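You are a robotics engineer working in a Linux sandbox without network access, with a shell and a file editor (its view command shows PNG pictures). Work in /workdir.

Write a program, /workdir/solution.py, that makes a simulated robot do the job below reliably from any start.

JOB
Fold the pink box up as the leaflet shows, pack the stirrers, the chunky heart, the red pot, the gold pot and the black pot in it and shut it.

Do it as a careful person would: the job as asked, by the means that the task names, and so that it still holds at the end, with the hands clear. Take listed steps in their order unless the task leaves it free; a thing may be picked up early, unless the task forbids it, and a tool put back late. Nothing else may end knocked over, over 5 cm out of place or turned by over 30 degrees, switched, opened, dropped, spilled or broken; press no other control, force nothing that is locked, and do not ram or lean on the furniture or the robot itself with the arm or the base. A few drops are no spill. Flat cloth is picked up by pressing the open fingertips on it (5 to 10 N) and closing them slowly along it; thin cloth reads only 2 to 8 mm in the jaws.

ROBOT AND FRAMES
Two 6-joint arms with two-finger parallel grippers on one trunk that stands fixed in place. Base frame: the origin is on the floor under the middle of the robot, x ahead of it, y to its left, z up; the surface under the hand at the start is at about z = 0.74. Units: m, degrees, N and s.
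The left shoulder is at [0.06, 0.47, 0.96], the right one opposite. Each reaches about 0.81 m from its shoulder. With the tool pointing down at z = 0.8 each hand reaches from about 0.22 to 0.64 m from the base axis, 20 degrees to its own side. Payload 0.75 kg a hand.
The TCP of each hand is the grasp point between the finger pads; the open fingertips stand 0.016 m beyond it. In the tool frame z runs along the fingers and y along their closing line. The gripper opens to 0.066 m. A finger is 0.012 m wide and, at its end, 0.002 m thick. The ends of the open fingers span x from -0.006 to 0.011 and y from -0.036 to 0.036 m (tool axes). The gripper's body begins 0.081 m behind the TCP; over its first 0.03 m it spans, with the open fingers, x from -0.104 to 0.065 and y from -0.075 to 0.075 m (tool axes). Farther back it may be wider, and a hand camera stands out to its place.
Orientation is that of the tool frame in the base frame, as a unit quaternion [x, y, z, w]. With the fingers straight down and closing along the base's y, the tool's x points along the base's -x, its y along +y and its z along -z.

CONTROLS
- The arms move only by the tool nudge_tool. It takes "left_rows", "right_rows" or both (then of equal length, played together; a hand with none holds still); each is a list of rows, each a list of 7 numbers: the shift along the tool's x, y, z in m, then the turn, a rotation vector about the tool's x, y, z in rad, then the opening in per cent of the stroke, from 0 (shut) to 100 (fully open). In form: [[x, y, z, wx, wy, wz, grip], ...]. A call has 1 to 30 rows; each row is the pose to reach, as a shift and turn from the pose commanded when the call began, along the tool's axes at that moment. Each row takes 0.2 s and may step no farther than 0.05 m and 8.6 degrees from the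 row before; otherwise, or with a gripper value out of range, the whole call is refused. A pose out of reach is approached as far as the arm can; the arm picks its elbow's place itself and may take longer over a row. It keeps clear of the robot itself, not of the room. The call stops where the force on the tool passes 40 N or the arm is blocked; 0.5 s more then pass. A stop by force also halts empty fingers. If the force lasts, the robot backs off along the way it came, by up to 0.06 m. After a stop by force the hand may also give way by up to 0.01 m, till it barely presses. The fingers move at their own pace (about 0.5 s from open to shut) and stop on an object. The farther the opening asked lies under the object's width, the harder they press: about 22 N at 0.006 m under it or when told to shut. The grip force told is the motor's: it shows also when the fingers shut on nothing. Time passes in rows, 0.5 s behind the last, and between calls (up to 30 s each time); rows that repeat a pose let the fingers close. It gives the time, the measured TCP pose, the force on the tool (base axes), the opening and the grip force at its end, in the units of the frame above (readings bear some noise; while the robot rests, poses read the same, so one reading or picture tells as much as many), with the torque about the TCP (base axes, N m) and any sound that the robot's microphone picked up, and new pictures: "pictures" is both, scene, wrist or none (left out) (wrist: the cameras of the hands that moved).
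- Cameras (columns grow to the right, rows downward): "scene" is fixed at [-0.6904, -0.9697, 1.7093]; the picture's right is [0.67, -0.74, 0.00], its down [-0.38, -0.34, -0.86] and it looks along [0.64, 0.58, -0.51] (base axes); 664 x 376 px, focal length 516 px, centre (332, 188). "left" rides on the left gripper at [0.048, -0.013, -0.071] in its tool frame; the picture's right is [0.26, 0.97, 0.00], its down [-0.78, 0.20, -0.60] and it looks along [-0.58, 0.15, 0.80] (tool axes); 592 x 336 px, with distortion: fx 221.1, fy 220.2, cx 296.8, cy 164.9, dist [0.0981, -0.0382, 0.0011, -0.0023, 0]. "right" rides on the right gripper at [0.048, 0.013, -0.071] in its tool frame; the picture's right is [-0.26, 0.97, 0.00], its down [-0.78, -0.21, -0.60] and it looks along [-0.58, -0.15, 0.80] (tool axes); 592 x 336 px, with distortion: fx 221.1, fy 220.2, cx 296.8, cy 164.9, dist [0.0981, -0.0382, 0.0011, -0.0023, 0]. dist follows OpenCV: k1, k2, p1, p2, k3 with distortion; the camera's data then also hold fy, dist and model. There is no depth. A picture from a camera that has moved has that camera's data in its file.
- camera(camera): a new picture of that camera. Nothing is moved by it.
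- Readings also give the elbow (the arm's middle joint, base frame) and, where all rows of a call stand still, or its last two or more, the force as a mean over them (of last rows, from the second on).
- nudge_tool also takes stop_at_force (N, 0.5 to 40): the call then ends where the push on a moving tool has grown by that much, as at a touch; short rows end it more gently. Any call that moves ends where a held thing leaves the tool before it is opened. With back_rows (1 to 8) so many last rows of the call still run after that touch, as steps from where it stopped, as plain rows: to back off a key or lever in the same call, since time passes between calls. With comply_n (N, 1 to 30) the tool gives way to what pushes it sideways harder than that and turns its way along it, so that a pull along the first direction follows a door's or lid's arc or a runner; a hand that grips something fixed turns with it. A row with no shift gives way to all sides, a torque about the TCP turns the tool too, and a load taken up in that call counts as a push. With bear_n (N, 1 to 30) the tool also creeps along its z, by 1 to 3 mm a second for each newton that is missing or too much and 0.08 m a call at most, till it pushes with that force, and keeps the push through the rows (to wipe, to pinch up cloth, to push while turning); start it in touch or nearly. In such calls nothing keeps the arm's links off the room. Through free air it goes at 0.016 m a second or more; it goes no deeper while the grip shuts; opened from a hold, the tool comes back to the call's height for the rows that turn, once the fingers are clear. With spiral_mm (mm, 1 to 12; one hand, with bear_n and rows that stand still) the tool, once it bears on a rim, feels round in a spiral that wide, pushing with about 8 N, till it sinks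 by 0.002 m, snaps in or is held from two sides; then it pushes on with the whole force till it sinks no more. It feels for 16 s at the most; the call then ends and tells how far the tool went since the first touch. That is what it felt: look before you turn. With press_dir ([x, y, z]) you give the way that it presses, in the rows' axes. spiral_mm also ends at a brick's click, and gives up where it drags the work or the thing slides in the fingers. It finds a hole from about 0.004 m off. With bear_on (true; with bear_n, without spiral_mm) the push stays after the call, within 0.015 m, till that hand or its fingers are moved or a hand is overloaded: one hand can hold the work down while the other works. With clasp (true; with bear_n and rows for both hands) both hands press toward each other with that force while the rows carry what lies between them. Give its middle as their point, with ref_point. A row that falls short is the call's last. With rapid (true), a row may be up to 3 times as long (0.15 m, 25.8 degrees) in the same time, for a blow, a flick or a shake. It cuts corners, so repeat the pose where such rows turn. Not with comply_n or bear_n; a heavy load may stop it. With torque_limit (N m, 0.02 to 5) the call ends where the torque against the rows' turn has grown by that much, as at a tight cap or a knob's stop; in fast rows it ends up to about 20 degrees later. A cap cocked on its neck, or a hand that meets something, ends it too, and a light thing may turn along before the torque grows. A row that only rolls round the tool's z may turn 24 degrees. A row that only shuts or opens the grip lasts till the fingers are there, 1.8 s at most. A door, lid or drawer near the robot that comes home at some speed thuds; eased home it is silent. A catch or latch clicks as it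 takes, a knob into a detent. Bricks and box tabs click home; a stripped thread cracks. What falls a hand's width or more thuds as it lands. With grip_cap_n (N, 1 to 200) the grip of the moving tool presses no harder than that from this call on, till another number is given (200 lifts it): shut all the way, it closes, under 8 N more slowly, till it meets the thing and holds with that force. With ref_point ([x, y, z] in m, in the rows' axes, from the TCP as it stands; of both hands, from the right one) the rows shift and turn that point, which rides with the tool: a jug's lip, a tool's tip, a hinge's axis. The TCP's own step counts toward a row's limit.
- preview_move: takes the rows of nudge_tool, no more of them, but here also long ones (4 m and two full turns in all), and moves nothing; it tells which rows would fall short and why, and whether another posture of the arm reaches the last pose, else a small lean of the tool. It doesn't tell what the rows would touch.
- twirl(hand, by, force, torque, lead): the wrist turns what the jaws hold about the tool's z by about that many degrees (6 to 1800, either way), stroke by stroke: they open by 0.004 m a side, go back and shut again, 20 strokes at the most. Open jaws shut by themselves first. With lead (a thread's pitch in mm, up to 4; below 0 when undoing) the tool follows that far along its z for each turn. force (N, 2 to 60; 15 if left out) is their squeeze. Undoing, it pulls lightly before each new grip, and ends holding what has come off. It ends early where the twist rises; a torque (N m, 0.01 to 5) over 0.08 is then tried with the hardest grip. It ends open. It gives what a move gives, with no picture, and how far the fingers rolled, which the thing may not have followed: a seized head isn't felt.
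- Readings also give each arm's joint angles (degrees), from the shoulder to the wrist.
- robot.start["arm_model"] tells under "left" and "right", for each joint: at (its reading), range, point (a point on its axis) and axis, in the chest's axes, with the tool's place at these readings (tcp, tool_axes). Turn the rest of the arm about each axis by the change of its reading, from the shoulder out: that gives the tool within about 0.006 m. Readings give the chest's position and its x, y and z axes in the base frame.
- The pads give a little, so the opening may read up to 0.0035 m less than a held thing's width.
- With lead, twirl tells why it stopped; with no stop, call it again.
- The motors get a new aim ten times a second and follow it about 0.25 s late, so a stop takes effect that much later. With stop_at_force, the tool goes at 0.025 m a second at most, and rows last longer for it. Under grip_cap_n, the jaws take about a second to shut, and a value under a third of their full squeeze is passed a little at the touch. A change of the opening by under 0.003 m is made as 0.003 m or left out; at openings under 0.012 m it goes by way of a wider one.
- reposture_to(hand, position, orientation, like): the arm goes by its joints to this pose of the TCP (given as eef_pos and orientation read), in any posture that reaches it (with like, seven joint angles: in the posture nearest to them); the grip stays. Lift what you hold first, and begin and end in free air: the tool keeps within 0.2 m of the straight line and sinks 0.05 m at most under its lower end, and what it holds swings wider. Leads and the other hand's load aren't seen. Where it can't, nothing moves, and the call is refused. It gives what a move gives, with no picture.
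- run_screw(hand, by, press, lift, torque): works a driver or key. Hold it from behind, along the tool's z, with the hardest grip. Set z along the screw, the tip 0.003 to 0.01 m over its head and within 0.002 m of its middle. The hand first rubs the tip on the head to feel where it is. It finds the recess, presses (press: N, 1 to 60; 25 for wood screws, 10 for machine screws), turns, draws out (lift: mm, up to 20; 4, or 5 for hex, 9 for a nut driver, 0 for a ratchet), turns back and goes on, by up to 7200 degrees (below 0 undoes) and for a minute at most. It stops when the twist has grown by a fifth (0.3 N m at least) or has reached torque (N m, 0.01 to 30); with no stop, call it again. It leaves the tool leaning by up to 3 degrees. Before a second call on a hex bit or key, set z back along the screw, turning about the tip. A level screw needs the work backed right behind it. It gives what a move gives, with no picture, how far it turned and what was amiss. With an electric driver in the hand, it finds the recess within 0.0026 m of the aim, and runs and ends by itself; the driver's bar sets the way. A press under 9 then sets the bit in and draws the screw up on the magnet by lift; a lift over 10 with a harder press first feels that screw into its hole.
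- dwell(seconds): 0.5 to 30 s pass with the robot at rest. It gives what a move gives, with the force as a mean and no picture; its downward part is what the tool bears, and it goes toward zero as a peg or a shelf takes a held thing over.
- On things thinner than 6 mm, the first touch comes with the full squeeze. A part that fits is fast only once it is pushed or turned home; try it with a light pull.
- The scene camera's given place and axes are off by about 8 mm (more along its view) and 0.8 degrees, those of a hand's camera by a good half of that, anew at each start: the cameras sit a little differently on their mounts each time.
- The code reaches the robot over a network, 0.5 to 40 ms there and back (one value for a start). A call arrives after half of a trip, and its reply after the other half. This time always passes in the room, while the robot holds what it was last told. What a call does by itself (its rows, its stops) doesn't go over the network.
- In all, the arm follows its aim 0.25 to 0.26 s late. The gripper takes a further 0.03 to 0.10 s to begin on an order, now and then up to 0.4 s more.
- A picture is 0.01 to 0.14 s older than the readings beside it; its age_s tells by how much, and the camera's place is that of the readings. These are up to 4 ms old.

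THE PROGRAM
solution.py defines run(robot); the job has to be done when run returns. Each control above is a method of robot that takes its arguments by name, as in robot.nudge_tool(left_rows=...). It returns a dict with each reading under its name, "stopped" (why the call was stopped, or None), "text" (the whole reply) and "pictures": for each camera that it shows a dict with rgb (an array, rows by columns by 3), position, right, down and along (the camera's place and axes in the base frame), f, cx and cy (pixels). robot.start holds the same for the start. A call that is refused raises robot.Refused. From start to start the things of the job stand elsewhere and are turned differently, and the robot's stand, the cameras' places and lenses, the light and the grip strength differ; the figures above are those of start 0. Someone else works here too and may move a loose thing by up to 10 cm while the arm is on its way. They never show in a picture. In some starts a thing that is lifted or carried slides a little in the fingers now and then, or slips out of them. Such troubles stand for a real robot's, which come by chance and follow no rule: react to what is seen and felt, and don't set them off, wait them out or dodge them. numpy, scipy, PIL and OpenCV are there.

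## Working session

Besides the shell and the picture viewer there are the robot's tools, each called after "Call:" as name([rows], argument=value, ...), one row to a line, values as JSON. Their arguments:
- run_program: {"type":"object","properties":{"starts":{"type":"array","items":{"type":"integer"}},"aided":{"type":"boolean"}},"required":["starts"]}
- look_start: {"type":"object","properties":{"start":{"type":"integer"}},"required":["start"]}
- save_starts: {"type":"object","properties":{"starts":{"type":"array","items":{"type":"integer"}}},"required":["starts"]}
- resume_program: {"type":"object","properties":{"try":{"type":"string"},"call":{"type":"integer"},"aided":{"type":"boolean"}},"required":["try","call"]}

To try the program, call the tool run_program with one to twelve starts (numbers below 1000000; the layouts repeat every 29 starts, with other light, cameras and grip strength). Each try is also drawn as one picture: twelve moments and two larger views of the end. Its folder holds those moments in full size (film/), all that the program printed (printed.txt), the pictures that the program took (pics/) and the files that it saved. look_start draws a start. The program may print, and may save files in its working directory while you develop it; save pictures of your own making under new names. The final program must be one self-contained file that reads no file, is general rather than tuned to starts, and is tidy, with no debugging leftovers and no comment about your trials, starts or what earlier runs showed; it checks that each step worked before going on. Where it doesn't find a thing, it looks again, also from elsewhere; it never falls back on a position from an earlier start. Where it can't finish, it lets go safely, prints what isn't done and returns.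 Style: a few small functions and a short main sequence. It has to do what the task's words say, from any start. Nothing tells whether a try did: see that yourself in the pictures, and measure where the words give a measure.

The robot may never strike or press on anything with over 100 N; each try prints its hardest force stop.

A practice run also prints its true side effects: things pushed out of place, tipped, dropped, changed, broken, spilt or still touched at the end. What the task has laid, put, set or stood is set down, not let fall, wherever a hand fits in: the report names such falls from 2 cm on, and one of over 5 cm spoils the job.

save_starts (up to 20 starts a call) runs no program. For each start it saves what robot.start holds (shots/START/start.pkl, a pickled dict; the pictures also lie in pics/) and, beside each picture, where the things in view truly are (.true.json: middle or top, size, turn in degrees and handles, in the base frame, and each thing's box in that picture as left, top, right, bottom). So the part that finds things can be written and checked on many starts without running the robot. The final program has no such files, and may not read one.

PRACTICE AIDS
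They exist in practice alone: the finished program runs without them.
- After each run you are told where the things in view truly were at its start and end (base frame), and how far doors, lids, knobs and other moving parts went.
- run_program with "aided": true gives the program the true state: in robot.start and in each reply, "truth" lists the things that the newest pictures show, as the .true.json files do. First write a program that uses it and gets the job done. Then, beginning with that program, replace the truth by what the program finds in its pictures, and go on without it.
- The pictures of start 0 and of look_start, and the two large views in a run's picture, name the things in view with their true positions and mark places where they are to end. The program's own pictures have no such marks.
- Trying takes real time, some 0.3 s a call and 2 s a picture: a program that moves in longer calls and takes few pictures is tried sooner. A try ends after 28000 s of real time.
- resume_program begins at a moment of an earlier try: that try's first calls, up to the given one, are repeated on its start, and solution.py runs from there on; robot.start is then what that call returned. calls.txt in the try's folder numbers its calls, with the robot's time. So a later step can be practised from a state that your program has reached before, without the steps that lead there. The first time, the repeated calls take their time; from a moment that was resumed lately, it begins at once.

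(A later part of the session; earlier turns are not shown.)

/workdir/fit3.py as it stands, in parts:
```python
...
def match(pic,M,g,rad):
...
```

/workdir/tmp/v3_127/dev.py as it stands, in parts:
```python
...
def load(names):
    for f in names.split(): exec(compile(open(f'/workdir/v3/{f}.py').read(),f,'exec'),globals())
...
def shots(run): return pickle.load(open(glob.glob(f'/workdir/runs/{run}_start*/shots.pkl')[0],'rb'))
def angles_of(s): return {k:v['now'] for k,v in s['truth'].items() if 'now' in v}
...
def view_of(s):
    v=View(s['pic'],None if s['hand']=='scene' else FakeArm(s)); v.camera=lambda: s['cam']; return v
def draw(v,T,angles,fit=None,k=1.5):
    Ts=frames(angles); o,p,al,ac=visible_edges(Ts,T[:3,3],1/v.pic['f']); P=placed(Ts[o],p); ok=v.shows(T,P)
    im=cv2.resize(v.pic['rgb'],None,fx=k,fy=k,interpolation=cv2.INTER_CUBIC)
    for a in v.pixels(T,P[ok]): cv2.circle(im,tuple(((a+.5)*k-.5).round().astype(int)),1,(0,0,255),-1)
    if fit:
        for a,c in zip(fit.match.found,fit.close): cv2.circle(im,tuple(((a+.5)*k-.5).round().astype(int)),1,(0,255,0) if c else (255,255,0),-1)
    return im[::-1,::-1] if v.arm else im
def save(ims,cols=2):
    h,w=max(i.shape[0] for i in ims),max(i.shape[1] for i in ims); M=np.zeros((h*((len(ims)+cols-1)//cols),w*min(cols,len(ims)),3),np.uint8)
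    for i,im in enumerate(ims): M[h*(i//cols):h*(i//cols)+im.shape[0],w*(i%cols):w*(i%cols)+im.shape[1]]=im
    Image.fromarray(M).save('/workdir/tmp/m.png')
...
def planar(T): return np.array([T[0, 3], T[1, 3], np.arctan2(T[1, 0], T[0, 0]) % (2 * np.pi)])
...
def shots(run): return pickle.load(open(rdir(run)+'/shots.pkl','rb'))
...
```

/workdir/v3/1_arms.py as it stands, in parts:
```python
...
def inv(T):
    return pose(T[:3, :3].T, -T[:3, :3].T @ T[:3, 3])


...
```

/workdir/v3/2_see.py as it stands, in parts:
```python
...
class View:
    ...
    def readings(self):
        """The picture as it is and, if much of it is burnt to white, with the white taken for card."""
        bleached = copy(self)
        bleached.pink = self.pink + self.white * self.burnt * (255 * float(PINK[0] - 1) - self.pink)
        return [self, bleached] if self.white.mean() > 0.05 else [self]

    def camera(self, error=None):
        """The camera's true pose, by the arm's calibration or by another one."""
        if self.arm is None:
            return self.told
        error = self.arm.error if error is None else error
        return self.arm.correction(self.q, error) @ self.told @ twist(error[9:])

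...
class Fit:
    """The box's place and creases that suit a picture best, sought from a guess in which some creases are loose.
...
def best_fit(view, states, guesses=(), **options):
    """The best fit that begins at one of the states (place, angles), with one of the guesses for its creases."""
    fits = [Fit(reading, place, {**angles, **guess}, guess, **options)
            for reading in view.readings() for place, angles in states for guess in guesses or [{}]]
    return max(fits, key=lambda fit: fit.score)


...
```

Call:
run_program(starts=[319001], aided=true)

```text
start 319001: the program ran to its end; ended at 1400 s after 683 calls; force stops 0; side effects: none; picture: runs/130_start319001/film.png
truly, at the start (base frame, m): pink box middle [0.335, -0.096, 0.741], turned -162.0 degrees; stirrers middle [0.511, 0.105, 0.748], turned -38.0 degrees; pink box inside top [0.336, -0.098, 0.743], turned -162.0 degrees; chunky heart middle [0.314, 0.184, 0.749], turned 116.0 degrees; red pot middle [0.533, 0.252, 0.755], turned -40.0 degrees; gold pot middle [0.433, 0.301, 0.755], turned 124.0 degrees; black pot middle [0.435, 0.368, 0.755], turned -47.0 degrees; pink box front wall middle [0.301, 0.011, 0.741], turned to -0.0 degrees (shut 90.0, open 0.0); pink box left side middle [0.452, -0.058, 0.741], turned to 0.0 degrees (shut 90.0, open 0.0); pink box wall top middle [0.292, 0.038, 0.741], turned to -0.0 degrees (shut 90.0, open 0.0); pink box left front ear middle [0.417, 0.049, 0.741], turned to -0.0 degrees (shut 90.0, open 0.0); pink box inner wall middle [0.283, 0.065, 0.741], turned to -0.0 degrees (shut 90.0, open 0.0); pink box back wall middle [0.37, -0.203, 0.741], turned to -0.0 degrees (shut 90.0, open 0.0); pink box right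 side middle [0.219, -0.134, 0.741], turned to 0.0 degrees (shut 90.0, open 0.0); pink box left back ear middle [0.486, -0.165, 0.741], turned to 0.0 degrees (shut 90.0, open 0.0); pink box right back ear middle [0.254, -0.24, 0.741], turned to 0.0 degrees (shut 90.0, open 0.0)
truly, at the end (base frame, m): pink box middle [0.373, -0.068, 0.741], turned -179.0 degrees; stirrers middle [0.511, 0.105, 0.748], turned -38.0 degrees; pink box inside top [0.373, -0.07, 0.743], turned -179.0 degrees; chunky heart middle [0.314, 0.184, 0.749], turned 116.0 degrees; red pot middle [0.533, 0.252, 0.755], turned -40.0 degrees; gold pot middle [0.433, 0.301, 0.755], turned 124.0 degrees; black pot middle [0.435, 0.368, 0.755], turned -47.0 degrees; pink box lid flap middle [0.378, -0.331, 0.881], turned to 62.5 degrees (shut 90.0, open 0.0); pink box lid middle [0.377, -0.265, 0.815], turned to -1.6 degrees (shut 90.0, open 0.0); pink box right lid wing middle [0.265, -0.269, 0.817], turned to 0.8 degrees (shut 90.0, open 0.0); pink box left lid wing middle [0.468, -0.255, 0.833], turned to 90.0 degrees (shut 90.0, open 0.0); pink box back wall middle [0.375, -0.176, 0.756], turned to 34.7 degrees (shut 90.0, open 0.0); pink box right back ear middle [0.307, -0.155, 0.767], turned to 85.1 degrees (shut 90.0, open 0.0); pink box left back ear middle [0.443, -0.152, 0.767], turned to 85.1 degrees (shut 90.0, open 0.0); pink box wall top middle [0.372, 0.016, 0.792], turned to 93.4 degrees (shut 90.0, open 0.0); pink box right front ear middle [0.304, 0.014, 0.767], turned to 89.6 degrees (shut 90.0, open 0.0)
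truly, parts that move: pink box front wall turns from 90 (shut) to 0 (open) degrees: -0 at the start, -1.9 to 90.7 on the way, 89.5 at the end; pink box left side turns from 90 (shut) to 0 (open) degrees: 0 at the start, 0 to 136.7 on the way, 89.6 at the end; pink box wall top turns from 90 (shut) to 0 (open) degrees: -0 at the start, -0.4 to 94 on the way, 93.4 at the end; pink box left front ear turns from 90 (shut) to 0 (open) degrees: -0 at the start, -4.4 to 144.8 on the way, 89.6 at the end; pink box inner wall turns from 90 (shut) to 0 (open) degrees: -0 at the start, -0.7 to 109.1 on the way, 85.8 at the end; pink box back wall turns from 90 (shut) to 0 (open) degrees: -0 at the start, -1.5 to 90.5 on the way, 34.7 at the end; pink box right side turns from 90 (shut) to 0 (open) degrees: 0 at the start, 0 to 134.3 on the way, 89.6 at the end; pink box left back ear turns from 90 (shut) to 0 (open) degrees: 0 at the start, -4.3 to 143.6 on the way, 85.1 at the end
folded")
<run_path>.Trouble: the right lid wing has not stayed folded
```

```bash
cd /workdir && cat runs/130_start319001/log.txt | cut -c1-170
```

```text
sight right 34 0.88 0.12
sight right 37 0.81 0.19
sight right 44 0.82 0.3
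sight right 44 0.74 0.61
sight right 44 0.7 1.24
sight left 98 0.85 1.23
sight left 98 0.73 1.14
sight left 98 0.79 0.97
sight left 98 0.81 0.9
sight left 98 0.77 0.89
sight right 53 0.21 0.89
== SNAP raise_sides 28
[30] #0r 0.82 [336 -97 197] [ 1 -1 -1] LS:1/0
[32] #1r 0.83 [337 -97 197] [ 1 -1 -1] LS:2/0
[37]    seat floor 3.5 gap 58.1/59.3 3.1  
[42]    stroke 36 0.0 LS=15 
[48] #2r 0.81 [336 -98 197] [ 1 -3 -1] LS:15/15
[50] #3r 0.84 [336 -97 197] [ 1 -2 -1] LS:14/15
[55]    seat floor 3.2 gap 57.2/58.7 1.2  
[62]    stroke 44 3.8 LS=64 
[68] #4r 0.81 [330 -99 196] [ 1 -2 -1] LS:37/35
[70] #5r 0.85 [331 -98 196] [ 2  0 -1] LS:35/35
[75]    seat floor 3.5 gap 57.9/58.0 0.1  
[80]    over 112 0.0 LS=107 
[86] #6r 0.82 [ 325 -100  197] [ 0 -2 -1] LS:62/62
[88] #7r 0.84 [327 -99 197] [ 1 -1 -1] LS:62/62
[93]    seat floor 3.2 gap 56.1/58.0 0.2  
[98]    over 142 2.7 LBE=-4 LFE=-4 LS=137 
STOP 99 stopped in row 1 (right hand): the held thing left the tool; the commanded pose is now the
[106] #8r 0.81 [ 321 -102  197] [ 1 -2 -1] LS:80/81
[108] #9r 0.82 [ 322 -102  197] [ 2 -2 -1] 
[116] #10r 0.81 [ 395 -200  180] [ 0 -3 -1] 
[118] #11r 0.83 [ 395 -200  180] [ 0 -3 -1] RS:0/0
[123]    seat floor 4.3 gap 60.5/59.3 10.8  
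[130]    stroke 44 3.8 RS=54 
[136] #12r 0.84 [ 398 -199  180] [ 1 -4 -1] RS:29/29
[141]    seat floor 4.1 gap 55.0/53.7 8.2  
[147]    stroke 44 0.1 RS=101 
[153] #13r 0.86 [ 409 -199  179] [ 0 -4 -1] RS:52/53
[158]    seat floor 4.0 gap 57.4/58.0 0.1  
[163]    over 127 0.1 RS=134 
[169] #14r 0.73 [ 415 -199  179] [ 0 -4 -1] RS:78/79
[171] #15r 0.86 [ 417 -199  179] [ 2 -4 -1] RS:80/79
[173] #16r 0.85 [ 415 -199  179] [ 0 -3 -1] 
[181] #17r 0.69 [ 349 -199  180] [ 1 -3 -1] 
[183] #18r 0.83 [ 349 -198  180] [ 1 -2 -1] LS:80/80
[185] #19r 0.83 [ 349 -198  180] [ 1 -2 -1] LS:79/80
[190]    seat floor 3.2 gap 47.7/49.6 1.3  
STOP 194 stopped in row 3 (right hand): the held thing left the tool; the commanded pose is now the
STOP 196 stopped (right hand): the held thing left the tool; the commanded pose is now the measured
[198]    over 142 0.0 LBE=-4 LFE=-4 LS=136 
[204] #20r 0.82 [ 345 -199  180] [ 0 -3 -1] LS:81/82
[206] #21r 0.83 [ 346 -198  180] [ 1 -2 -1] 
[214] #22r 0.71 [ 359 -202  181] [-1 -5 -1] 
== SNAP fold_ears 214
[216] #23r 0.69 [ 360 -200  180] [ 0 -3 -1] 
[233] #24r 0.84 [ 363 -203  182] [ 0 -3 -1] LBE:85/85
[235] #25r 0.82 [ 364 -203  181] [ 1 -3 -1] 
[253] #26r 0.71 [ 370 -202  184] [-1 -5 -1] LFE:87/86
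[255] #27r 0.78 [ 371 -201  184] [ 0 -4 -1] 
[272] #28r 0.72 [ 363 -200  182] [ 0 -5 -1] RFE:89/86
[274] #29r 0.78 [ 365 -199  182] [ 2 -4 -1] 
[292] #30r 0.66 [ 365 -198  183] [ 0 -4  0] RBE:84/85
== SNAP raise_front 294
[296] #31r 0.82 [ 365 -203  182] [ 0 -9 -1] WT:1/-0
[301]    seat floor 3.4 gap 60.7/58.4 9.2  
[307]    stroke 36 6.9 IW=14 WT=28 
[313] #32r 0.77 [ 365 -209  183] [ -1 -12  -1] WT:13/11
[319] #33l 0.85 [ 363 -204  183] [-4 -7 -1] 
[324]    front held FW=88 LFE=89 RFE=89 
[330] #34r 0.78 [ 368 -209  183] [  0 -10  -1] FW:50/49
== SNAP roll_inner_wall 330
[332] #35r 0.82 [ 367 -203  183] [-1 -4 -1] 
[340] #36r 0.77 [390 -75 180] [ 4 -4 -1] 
[347] #37l 0.87 [389 -77 180] [-1 -7 -1] RS:87/86
[352]    roll (-14, 94) [-19.  90.] 0.0598 0.0 [-7.8 10.2  1.5] FW=75 IW=2 WT=15 
[355]    roll (33, 76) [28. 77.] 0.0596 0.0 [-6.5  9.9  4.2] FW=91 IW=12 LFE=96 RFE=96 WT=43 
[357]    roll (34, 50) [28. 44.] 0.0455 2.5 [-3.2  5.7  9.1] FW=88 IW=33 LFE=92 LS=89 RFE=92 WT=82 
[359]    roll (33, 33) [28. 21.] 0.0407 1.2 [-6.5  7.9  6.1] IW=52 LFE=90 RS=89 WT=93 
STOP 361 stopped in row 5 (left hand): the held thing left the tool; the commanded pose is now the 
[366]    roll (15, 13) [18. 10.] 0.0207 17.0 [-12.8  16.6   2.3] IW=81 WT=84 
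[368]    pinched 0.0084 [-0.0663 -0.082   0.0118] IW=109 WT=71 
[373] loose FW90 WT70 IW108 LS88 RS88 t 0 L [-66. -81.  15.] 13.2 0.0 R [ 79.2 -81.8  65.9] 3.5
[376] pressed FW91 WT69 IW109 LS88 RS88 t 0 L [-68. -80.  15.] 13.2 0.0 R [ 80.  -79.9  58.6] 27.8
HEARD 380 click, click
[380] open FW91 WT91 IW88 LS89 RS89 t 0 L [-67. -81.  16.] 14.3 0.1 R [ 81.2 -76.8  55.9] 30.0
[382] free FW90 WT94 IW85 LS90 RS90 t 0 L [-67. -80.  15.] 20.2 0.1 R [ 81.3 -76.6  55.5] 36.4
[389] #38r 0.85 [392 -79 180] [ 2 -5 -1] LS:92/90 RS:90/90 WT:94/94 FW:88/90 IW:90/85
== SNAP raise_back 389
[391] #39r 0.78 [391 -77 180] [ 1 -3 -1] BW:-0/-0 LF:-1/-0
[393] #40r 0.65 [391 -77 180] [ 2 -3 -1] LF:-0/-0
[395] #41r 0.79 [393 -77 180] [ 3 -3 -1] LF:-1/-0
[400]    seat floor 4.6 gap 53.2/52.6 8.7  
[407]    stroke 44 5.3 LF=56 
[413] #42r 0.65 [389 -72 180] [ 2 -2 -1] LF:30/30
[415] #43r 0.81 [390 -74 180] [ 3 -3 -1] LF:30/30
[421] #44r 0.63 [389 -73 180] [ 3 -3 -1] 
[424] BW0 L-0 LF30 t 0 R [  0. 330.   6.] [ 7. -3. -8.]
[426] BW0 L11 LF30 t 0 R [  1. 272.  76.] [ 8. -1. -8.]
[428] BW90 L12 LF30 t 0 R [ -1.  59. 199.] [ -9. -10.  -2.]
[436] #45r 0.81 [388 -73 180] [ 2 -4 -1] BW:38/38 LF:29/30
== SNAP crease_lid 436
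[438] #46r 0.80 [388 -72 180] [ 2 -3 -1] T:0 BW:38/38
[446] #47r 0.74 [378 -70 181] [ 2 12  0] T:1 BW:37/38
[448] #48r 0.76 [378 -67 181] [ 2 15  0] LLW:2/0
[450] #49r 0.77 [377 -68 181] [ 1 14  0] LLW:5/0
[455]    seat floor 3.3 gap 51.5/51.6 7.3  t37
[458]    stroke 20 0.1 LLW=6 t37
[464] #50r 0.72 [376 -67 180] [ 1 14 -1] LLW:5/6
[466] #51r 0.77 [377 -67 180] [ 2 14 -1] LLW:7/6
[471]    seat floor 2.9 gap 51.3/51.5 6.2  t37
[478]    stroke 44 3.5 LLW=54 t37
[484] #52r 0.73 [376 -67 180] [ 2 13 -1] LLW:31/28
[486] #53r 0.76 [377 -67 180] [ 3 13 -1] LLW:30/28
[491]    seat floor 2.9 gap 44.9/46.2 1.1  t36
[498]    stroke 44 4.8 LLW=78 t36
[504] #54r 0.70 [374 -68 179] [ 2 12 -1] LLW:43/40
[506] #55r 0.75 [375 -67 179] [ 3 13 -1] LLW:41/40
[511]    seat floor 2.5 gap 55.9/58.0 0.4  t35
[516]    over 137 0.5 LLW=136 t35
[522] #56r 0.70 [374 -66 179] [ 3 13 -1] LLW:81/80
[524] #57r 0.72 [373 -69 179] [ 2 10 -1] LLW:79/80
[529]    seat floor 2.8 gap 46.0/48.0 0.0  t35
[534]    over 152 0.0 LLW=153 t35
[540] #58r 0.74 [373 -66 179] [ 2 13 -1] LLW:92/90
[542] #59r 0.75 [374 -68 179] [ 3 11 -1] T:1 BW:35/35
[550] #60r 0.75 [406 -79 181] [ 2 10  0] T:1 BW:35/35
[552] #61r 0.78 [405 -78 180] [ 1 11 -1] RLW:93/0
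[554] #62r 0.78 [406 -78 180] [ 2 11 -1] RLW:86/0
[559]    seat floor 5.0 gap 47.5/42.8 6.9  t35
[564]    over 152 0.0  t35
[570] #63r 0.77 [411 -77 181] [ 1 12  0] RLW:92/0
[572] #64r 0.79 [412 -79 181] [ 2 10  0] RLW:88/0
[574] #65r 0.74 [412 -76 180] [ 2 13 -1] LF:31/30 RLW:87/0
[579]    seat floor 4.1 gap 46.9/46.5 8.1  t34
[584]    stroke 28 0.0 LF=77 t34
[590] #66r 0.74 [415 -74 180] [ 4 13 -1] LF:44/44 RLW:85/0
[595]    seat floor 3.5 gap 58.3/58.0 0.1  t34
[600]    over 103 0.1 LF=107 t34
[606] #67r 0.69 [415 -73 180] [ 3 11 -2] LF:62/63 RLW:83/0
[608] #68r 0.73 [415 -73 180] [ 3 11 -2] T:1 BW:35/34 RLW:82/0
[616] #69r 0.77 [376 -71 180] [ 2 -4 -1] T:0 BW:34/35 RLW:81/0
[618] #70r 0.77 [377 -72 180] [ 3 -5 -1] LLW:93/90 RLW:81/0
[620] #71r 0.80 [377 -70 180] [ 3 -3 -1] RLW:0/0
RETRY Traceback (most recent call last):
  File "solution.py", line 1750, in carry_out
    step(rig, box)
    ~~~~^^^^^^^^^^
  File "solution.py", line 1345, in crease_lid
    raise Trouble(f"the {name} has not stayed folded")
<run_path>.Trouble: the right lid wing has not stayed folded

[626] #72r 0.76 [378 -70 180] [ 4 -3 -1] T:0 BW:33/35
[634] #73r 0.76 [376 -68 181] [ 2  9 -1] T:1 BW:34/35
[636] #74r 0.76 [377 -66 181] [ 3 11 -1] LLW:90/90
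[638] #75r 0.72 [376 -65 181] [ 2 12 -1] LLW:93/90
[640] #76r 0.75 [375 -66 181] [ 1 11 -1] T:1 BW:33/35
[648] #77r 0.79 [405 -78 181] [ 2 10 -1] T:1 BW:33/34
[650] #78r 0.76 [404 -78 181] [ 1 10 -1] RLW:94/0
[652] #79r 0.79 [406 -79 181] [ 3  9 -1] RLW:18/0
[657]    seat floor 4.2 gap 51.9/49.8 7.6  t34
[659]    stroke 12 0.0  t34
[665] #80r 0.76 [409 -76 181] [ 2 11 -1] RLW:18/1
[667] #81r 0.80 [409 -78 181] [ 2  9 -1] RLW:88/1
[669] #82r 0.75 [409 -75 181] [ 2 12 -1] LF:63/62 RLW:87/1
[671] #83r 0.77 [410 -74 181] [ 3 13 -1] T:1 BW:35/34 RLW:87/1
[679] #84r 0.76 [377 -72 180] [ 4 -4 -1] T:0 BW:34/35 RLW:87/1
[681] #85r 0.75 [377 -72 180] [ 4 -4 -1] LLW:93/90 RLW:89/1
[683] #86r 0.86 [377 -71 180] [ 4 -3 -1] RLW:2/1
Traceback (most recent call last):
  File "solution.py", line 1750, in carry_out
    step(rig, box)
    ~~~~^^^^^^^^^^
  File "solution.py", line 1345, in crease_lid
    raise Trouble(f"the {name} has not stayed folded")
<run_path>.Trouble: the right lid wing has not stayed folded

During handling of the above exception, another exception occurred:

Traceback (most recent call last):
  File "solution.py", line 1865, in run
    carry_out(step, rig, box)
    ~~~~~~~~~^^^^^^^^^^^^^^^^
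  File "solution.py", line 1754, in carry_out
    step(rig, box)
    ~~~~^^^^^^^^^^
  File "solution.py", line 1345, in crease_lid
    raise Trouble(f"the {name} has not stayed folded")
<run_path>.Trouble: the right lid wing has not stayed folded

real 751 cpu 190
```

```bash
cd /workdir && cat > tmp/ov2.py <<'E'
exec(open('/workdir/v3/dev.py').read())
S=shots('130s319001'); ims=[]
for i in (61,62,79,81):
    s=S[i]; v=view_of(s); ims.append(v.pic['rgb'][::-1,::-1])
    p=v.readings()[-1].pink; ims.append(np.dstack([np.clip(p*2+60,0,255)]*3).astype(np.uint8)[::-1,::-1])
    for k,r in enumerate(v.readings()):
        for g in s['guesses']:
            f=Fit(r,s['place'],{**s['angles'],**g},g); print(i,k,g,round(f.share,2),round(f.score),round(f.angles['right lid wing']),len(f.match.owner),f.match.expected)
save(ims,2)
E
python3 tmp/ov2.py
```

```text
61 0 {'right lid wing': np.float64(0.0)} 0.76 140 -1 175 209
61 0 {'right lid wing': np.float64(15.0)} 0.76 140 14 175 209
61 0 {'right lid wing': np.float64(30.0)} 0.77 141 28 176 210
61 0 {'right lid wing': np.float64(45.0)} 0.77 139 44 173 206
61 0 {'right lid wing': np.float64(60.0)} 0.77 139 59 173 206
61 0 {'right lid wing': np.float64(75.0)} 0.78 153 93 190 223
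61 0 {'right lid wing': np.float64(90.0)} 0.78 154 93 189 223
61 0 {'right lid wing': np.float64(105.0)} 0.69 133 106 211 285
61 1 {'right lid wing': np.float64(0.0)} 0.77 144 3 180 213
61 1 {'right lid wing': np.float64(15.0)} 0.78 147 4 182 213
61 1 {'right lid wing': np.float64(30.0)} 0.76 134 5 178 213
61 1 {'right lid wing': np.float64(45.0)} 0.78 131 7 180 212
61 1 {'right lid wing': np.float64(60.0)} 0.69 105 58 158 208
61 1 {'right lid wing': np.float64(75.0)} 0.71 113 71 163 210
61 1 {'right lid wing': np.float64(90.0)} 0.69 110 89 169 226
61 1 {'right lid wing': np.float64(105.0)} 0.6 73 101 171 266
62 0 {'right lid wing': np.float64(0.0)} 0.73 149 -1 207 263
62 0 {'right lid wing': np.float64(15.0)} 0.73 149 13 206 261
62 0 {'right lid wing': np.float64(30.0)} 0.74 154 42 213 269
62 0 {'right lid wing': np.float64(45.0)} 0.73 150 43 211 270
62 0 {'right lid wing': np.float64(60.0)} 0.74 154 52 213 269
62 0 {'right lid wing': np.float64(75.0)} 0.78 177 86 222 264
62 0 {'right lid wing': np.float64(90.0)} 0.78 178 86 222 264
62 0 {'right lid wing': np.float64(105.0)} 0.63 108 104 215 319
62 1 {'right lid wing': np.float64(0.0)} 0.75 158 -1 213 264
62 1 {'right lid wing': np.float64(15.0)} 0.76 162 0 217 265
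62 1 {'right lid wing': np.float64(30.0)} 0.76 157 15 213 262
62 1 {'right lid wing': np.float64(45.0)} 0.75 152 18 212 261
62 1 {'right lid wing': np.float64(60.0)} 0.75 143 19 213 264
62 1 {'right lid wing': np.float64(75.0)} 0.69 119 43 203 274
62 1 {'right lid wing': np.float64(90.0)} 0.58 67 95 186 300
62 1 {'right lid wing': np.float64(105.0)} 0.54 46 107 190 329
79 0 {'right lid wing': np.float64(0.1449751701634305)} 0.79 185 -1 232 275
79 0 {'right lid wing': np.float64(15.14497517016343)} 0.79 195 17 241 284
79 0 {'right lid wing': np.float64(30.14497517016343)} 0.78 187 20 237 283
79 0 {'right lid wing': np.float64(45.14497517016343)} 0.77 185 45 239 290
79 0 {'right lid wing': np.float64(60.14497517016343)} 0.77 181 46 237 288
79 0 {'right lid wing': np.float64(75.14497517016343)} 0.75 164 67 223 278
79 0 {'right lid wing': np.float64(90.14497517016343)} 0.73 153 83 217 277
79 0 {'right lid wing': np.float64(105.14497517016343)} 0.66 130 104 240 346
79 1 {'right lid wing': np.float64(0.1449751701634305)} 0.74 158 -1 222 278
79 1 {'right lid wing': np.float64(15.14497517016343)} 0.74 158 15 220 276
79 1 {'right lid wing': np.float64(30.14497517016343)} 0.73 149 18 216 277
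79 1 {'right lid wing': np.float64(45.14497517016343)} 0.72 143 19 216 279
79 1 {'right lid wing': np.float64(60.14497517016343)} 0.73 141 20 219 279
79 1 {'right lid wing': np.float64(75.14497517016343)} 0.68 115 44 207 286
79 1 {'right lid wing': np.float64(90.14497517016343)} 0.63 93 90 194 289
79 1 {'right lid wing': np.float64(105.14497517016343)} 0.54 41 107 194 341
81 0 {'right lid wing': np.float64(17.52329826464255)} 0.72 153 18 219 283
81 0 {'right lid wing': np.float64(32.52329826464255)} 0.73 155 30 220 283
81 0 {'right lid wing': np.float64(47.52329826464255)} 0.71 151 48 223 293
81 0 {'right lid wing': np.float64(62.52329826464255)} 0.72 151 76 220 286
81 0 {'right lid wing': np.float64(77.52329826464255)} 0.79 196 88 242 285
81 0 {'right lid wing': np.float64(92.52329826464255)} 0.8 199 88 242 283
81 1 {'right lid wing': np.float64(17.52329826464255)} 0.74 158 17 223 281
81 1 {'right lid wing': np.float64(32.52329826464255)} 0.72 143 19 215 278
81 1 {'right lid wing': np.float64(47.52329826464255)} 0.72 139 20 216 280
81 1 {'right lid wing': np.float64(62.52329826464255)} 0.65 104 45 196 280
81 1 {'right lid wing': np.float64(77.52329826464255)} 0.66 108 52 205 290
81 1 {'right lid wing': np.float64(92.52329826464255)} 0.6 82 99 200 313
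```

View /workdir/tmp/m.png

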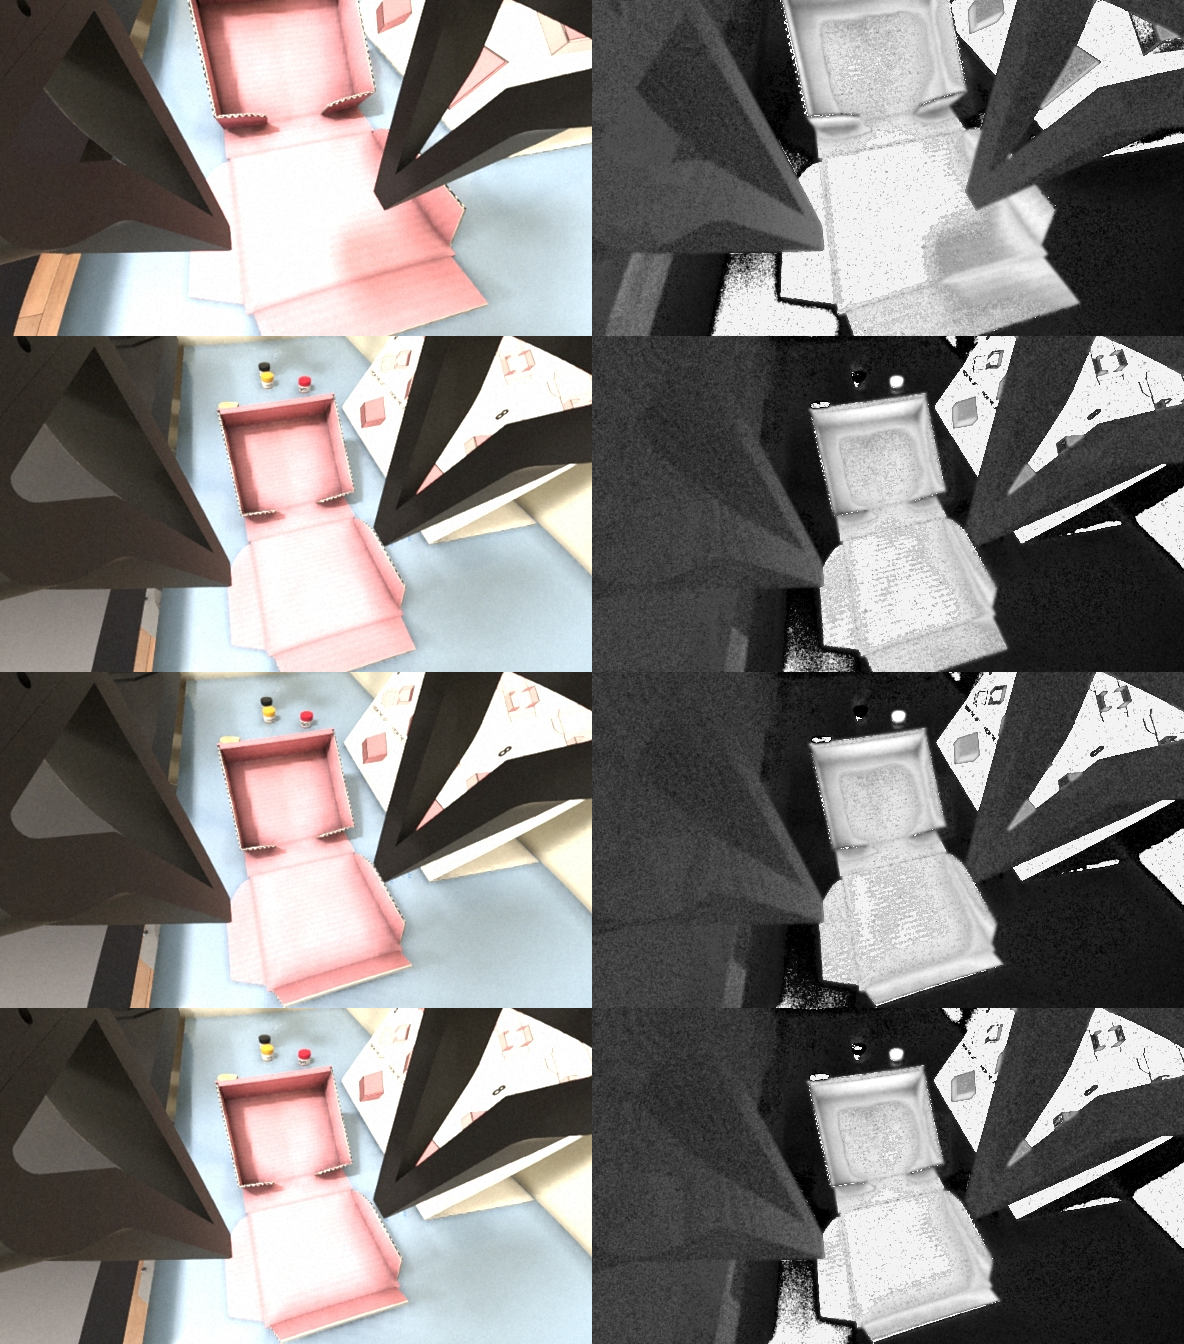

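```bash
cd /workdir && ls runs/*/shots.pkl | wc -l; ls -d runs/*start170 runs/*start188 runs/*start225 runs/*start201; cat > tmp/ov3.py <<'E'
# usage: ov3.py variant gain run...
import os; os.environ['OMP_NUM_THREADS']='1'; os.environ['OPENBLAS_NUM_THREADS']='1'
exec(open('/workdir/v3/dev.py').read())
cv2.setNumThreads(1)
def reading(v,var):
    r,g,b=np.moveaxis(v.rgb,2,0); raw=v.pic['rgb'].astype(np.float32)
    if var=='old': r=r+v.burnt*(1-v.white)*np.maximum(1.36*g-4*np.maximum(g-b,0)-r,0)
    elif var=='all':
        b=np.where(raw[...,2]>250,np.maximum(b,g),b)
        r=r+v.burnt*np.maximum(1.36*g-4*np.maximum(g-b,0)-r,0)
    v.pink,v.value=np.minimum(r-g,1.5*(r+b-2*g)).astype(np.float32),np.maximum(r,np.maximum(g,b)).astype(np.float32)
    v.readings=lambda:[v]
    return v
def evaluate(var,gain,run,verbose=True):
    out=[]
    for i,s in enumerate(shots(run)):
        if s['tag']!='box' or s['box'] is None: continue
        s=dict(s); s['pic']=dict(s['pic']); s['pic']['rgb']=np.clip(s['pic']['rgb']*gain,0,255).astype(np.uint8)
        if s.get('balance') is None: s['balance']=np.ones(3)
        v=view_of(s)
        if var!='cur': v=reading(v,var)
        f=best_fit(v,[(s['place'],s['angles'])],s['guesses'])
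        tr=angles_of(s); loose=[k for k in (s['guesses'][0] if s['guesses'] else []) if k in tr]
        e={k:f.angles[k]-tr[k] for k in loose}
        out.append(dict(run=run,i=i,hand=s['hand'],share=f.share,e=e,place=planar(f.place),white=v.white.mean(),frame=f.frame))
    return out
if __name__=='__main__':
    var,gain=sys.argv[1],float(sys.argv[2])
    for run in sys.argv[3:]:
        t=time.time(); o=evaluate(var,gain,run); pickle.dump(o,open(f'/workdir/tmp/ev_{var}_{gain}_{run}.pkl','wb'))
        sh=np.array([x['share'] for x in o]); es=np.array([abs(a) for x in o for a in x['e'].values()])
        print(var,gain,run,len(o),'share %.3f min %.2f <.6: %d'%(sh.mean(),sh.min(),(sh<.6).sum()),'err med %.2f'%np.median(es),
              [(x['i'],''.join(w[0] for w in k.split()),round(a)) for x in o for k,a in x['e'].items() if abs(a)>7],'%ds'%(time.time()-t),flush=True)
E
(python3 tmp/ov3.py old 1 130s319001 102s170 126s208 126s209 126s210 > tmp/o1.txt 2>&1 & python3 tmp/ov3.py all 1 130s319001 102s170 126s208 126s209 126s210 > tmp/o2.txt 2>&1; wait); cat tmp/o1.txt tmp/o2.txt
```

```text
195
runs/101_start170
runs/102_start170
runs/103_start170
runs/104_start170
runs/105_start170
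runs/118_start188
runs/119_start201
runs/127_start225
old 1.0 130s319001 87 share 0.712 min 0.22 <.6: 14 err med 1.32 [(2, 'ls', 91), (3, 'ls', 83), (6, 'ls', 44), (7, 'ls', 28), (48, 'llw', 105), (49, 'llw', 99), (51, 'llw', 95), (52, 'llw', 77), (53, 'llw', 73), (54, 'llw', 65), (55, 'llw', 61), (57, 'llw', 10), (61, 'rlw', 93), (62, 'rlw', 86), (63, 'rlw', 91), (64, 'rlw', 88), (78, 'rlw', 94), (79, 'rlw', 16), (80, 'rlw', 17), (81, 'rlw', 87)] 56s
old 1.0 102s170 70 share 0.821 min 0.68 <.6: 0 err med 0.47 [] 37s
old 1.0 126s208 76 share 0.830 min 0.69 <.6: 0 err med 0.54 [] 43s
old 1.0 126s209 69 share 0.818 min 0.66 <.6: 0 err med 0.45 [] 37s
old 1.0 126s210 74 share 0.835 min 0.73 <.6: 0 err med 0.51 [] 39s
all 1.0 130s319001 87 share 0.739 min 0.49 <.6: 4 err med 0.72 [(63, 'rlw', 76), (64, 'rlw', 95), (79, 'rlw', 8), (81, 'rlw', 16)] 56s
all 1.0 102s170 70 share 0.821 min 0.68 <.6: 0 err med 0.50 [] 43s
all 1.0 126s208 76 share 0.830 min 0.69 <.6: 0 err med 0.55 [] 39s
all 1.0 126s209 69 share 0.818 min 0.66 <.6: 0 err med 0.45 [] 34s
all 1.0 126s210 74 share 0.835 min 0.73 <.6: 0 err med 0.51 [] 39s
```

```bash
cd /workdir && cat > tmp/ov4.py <<'E'
import sys; args=sys.argv[1:]; sys.argv=sys.argv[:1]; __name__='x'
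exec(open('/workdir/tmp/ov3.py').read())
var,gain,run=args[0],float(args[1]),args[2]
S=shots(run); ims=[]
for i in map(int,args[3:]):
    s=dict(S[i]); s['pic']=dict(s['pic']); s['pic']['rgb']=np.clip(s['pic']['rgb']*gain,0,255).astype(np.uint8)
    if s.get('balance') is None: s['balance']=np.ones(3)
    v=view_of(s); v=v if var=='cur' else reading(v,var)
    f=best_fit(v,[(s['place'],s['angles'])],s['guesses']); f.close=np.ones(len(f.match.found),bool)
    print(i,round(f.share,2),{k:(round(f.angles[k]),angles_of(s).get(k)) for k in (s['guesses'][0] if s['guesses'] else [])})
    ims.append(draw(v,inv(f.frame)@v.camera(),f.angles,f,k=1.2))
    ims.append(cv2.resize(np.dstack([np.clip(v.pink*2+60,0,255)]*3).astype(np.uint8)[::-1,::-1],None,fx=1.2,fy=1.2))
save(ims,2)
E
python3 -c "
import pickle
print([(x['i'],round(x['share'],2),round(x['white'],2)) for x in pickle.load(open('tmp/ev_all_1.0_130s319001.pkl','rb')) if x['share']<0.68])"
```

```text
[(17, np.float64(0.68), np.float32(0.34)), (26, np.float64(0.67), np.float32(0.28)), (30, np.float64(0.66), np.float32(0.3)), (40, np.float64(0.66), np.float32(0.21)), (42, np.float64(0.65), np.float32(0.26)), (44, np.float64(0.65), np.float32(0.19)), (57, np.float64(0.64), np.float32(0.29)), (63, np.float64(0.66), np.float32(0.22)), (64, np.float64(0.65), np.float32(0.2)), (65, np.float64(0.6), np.float32(0.18)), (66, np.float64(0.49), np.float32(0.2)), (67, np.float64(0.54), np.float32(0.09)), (68, np.float64(0.66), np.float32(0.12)), (73, np.float64(0.66), np.float32(0.17)), (76, np.float64(0.66), np.float32(0.11)), (82, np.float64(0.54), np.float32(0.25)), (83, np.float64(0.67), np.float32(0.07)), (84, np.float64(0.63), np.float32(0.15))]
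```

```bash
cd /workdir && python3 tmp/ov4.py all 1 130s319001 26 42 79 81
```

```text
26 0.67 {'left front ear': (89, 85.7)}
42 0.65 {'lid flap': (31, 29.6)}
79 0.77 {'right lid wing': (9, 0.4)}
81 0.75 {'right lid wing': (16, 0.9)}
```

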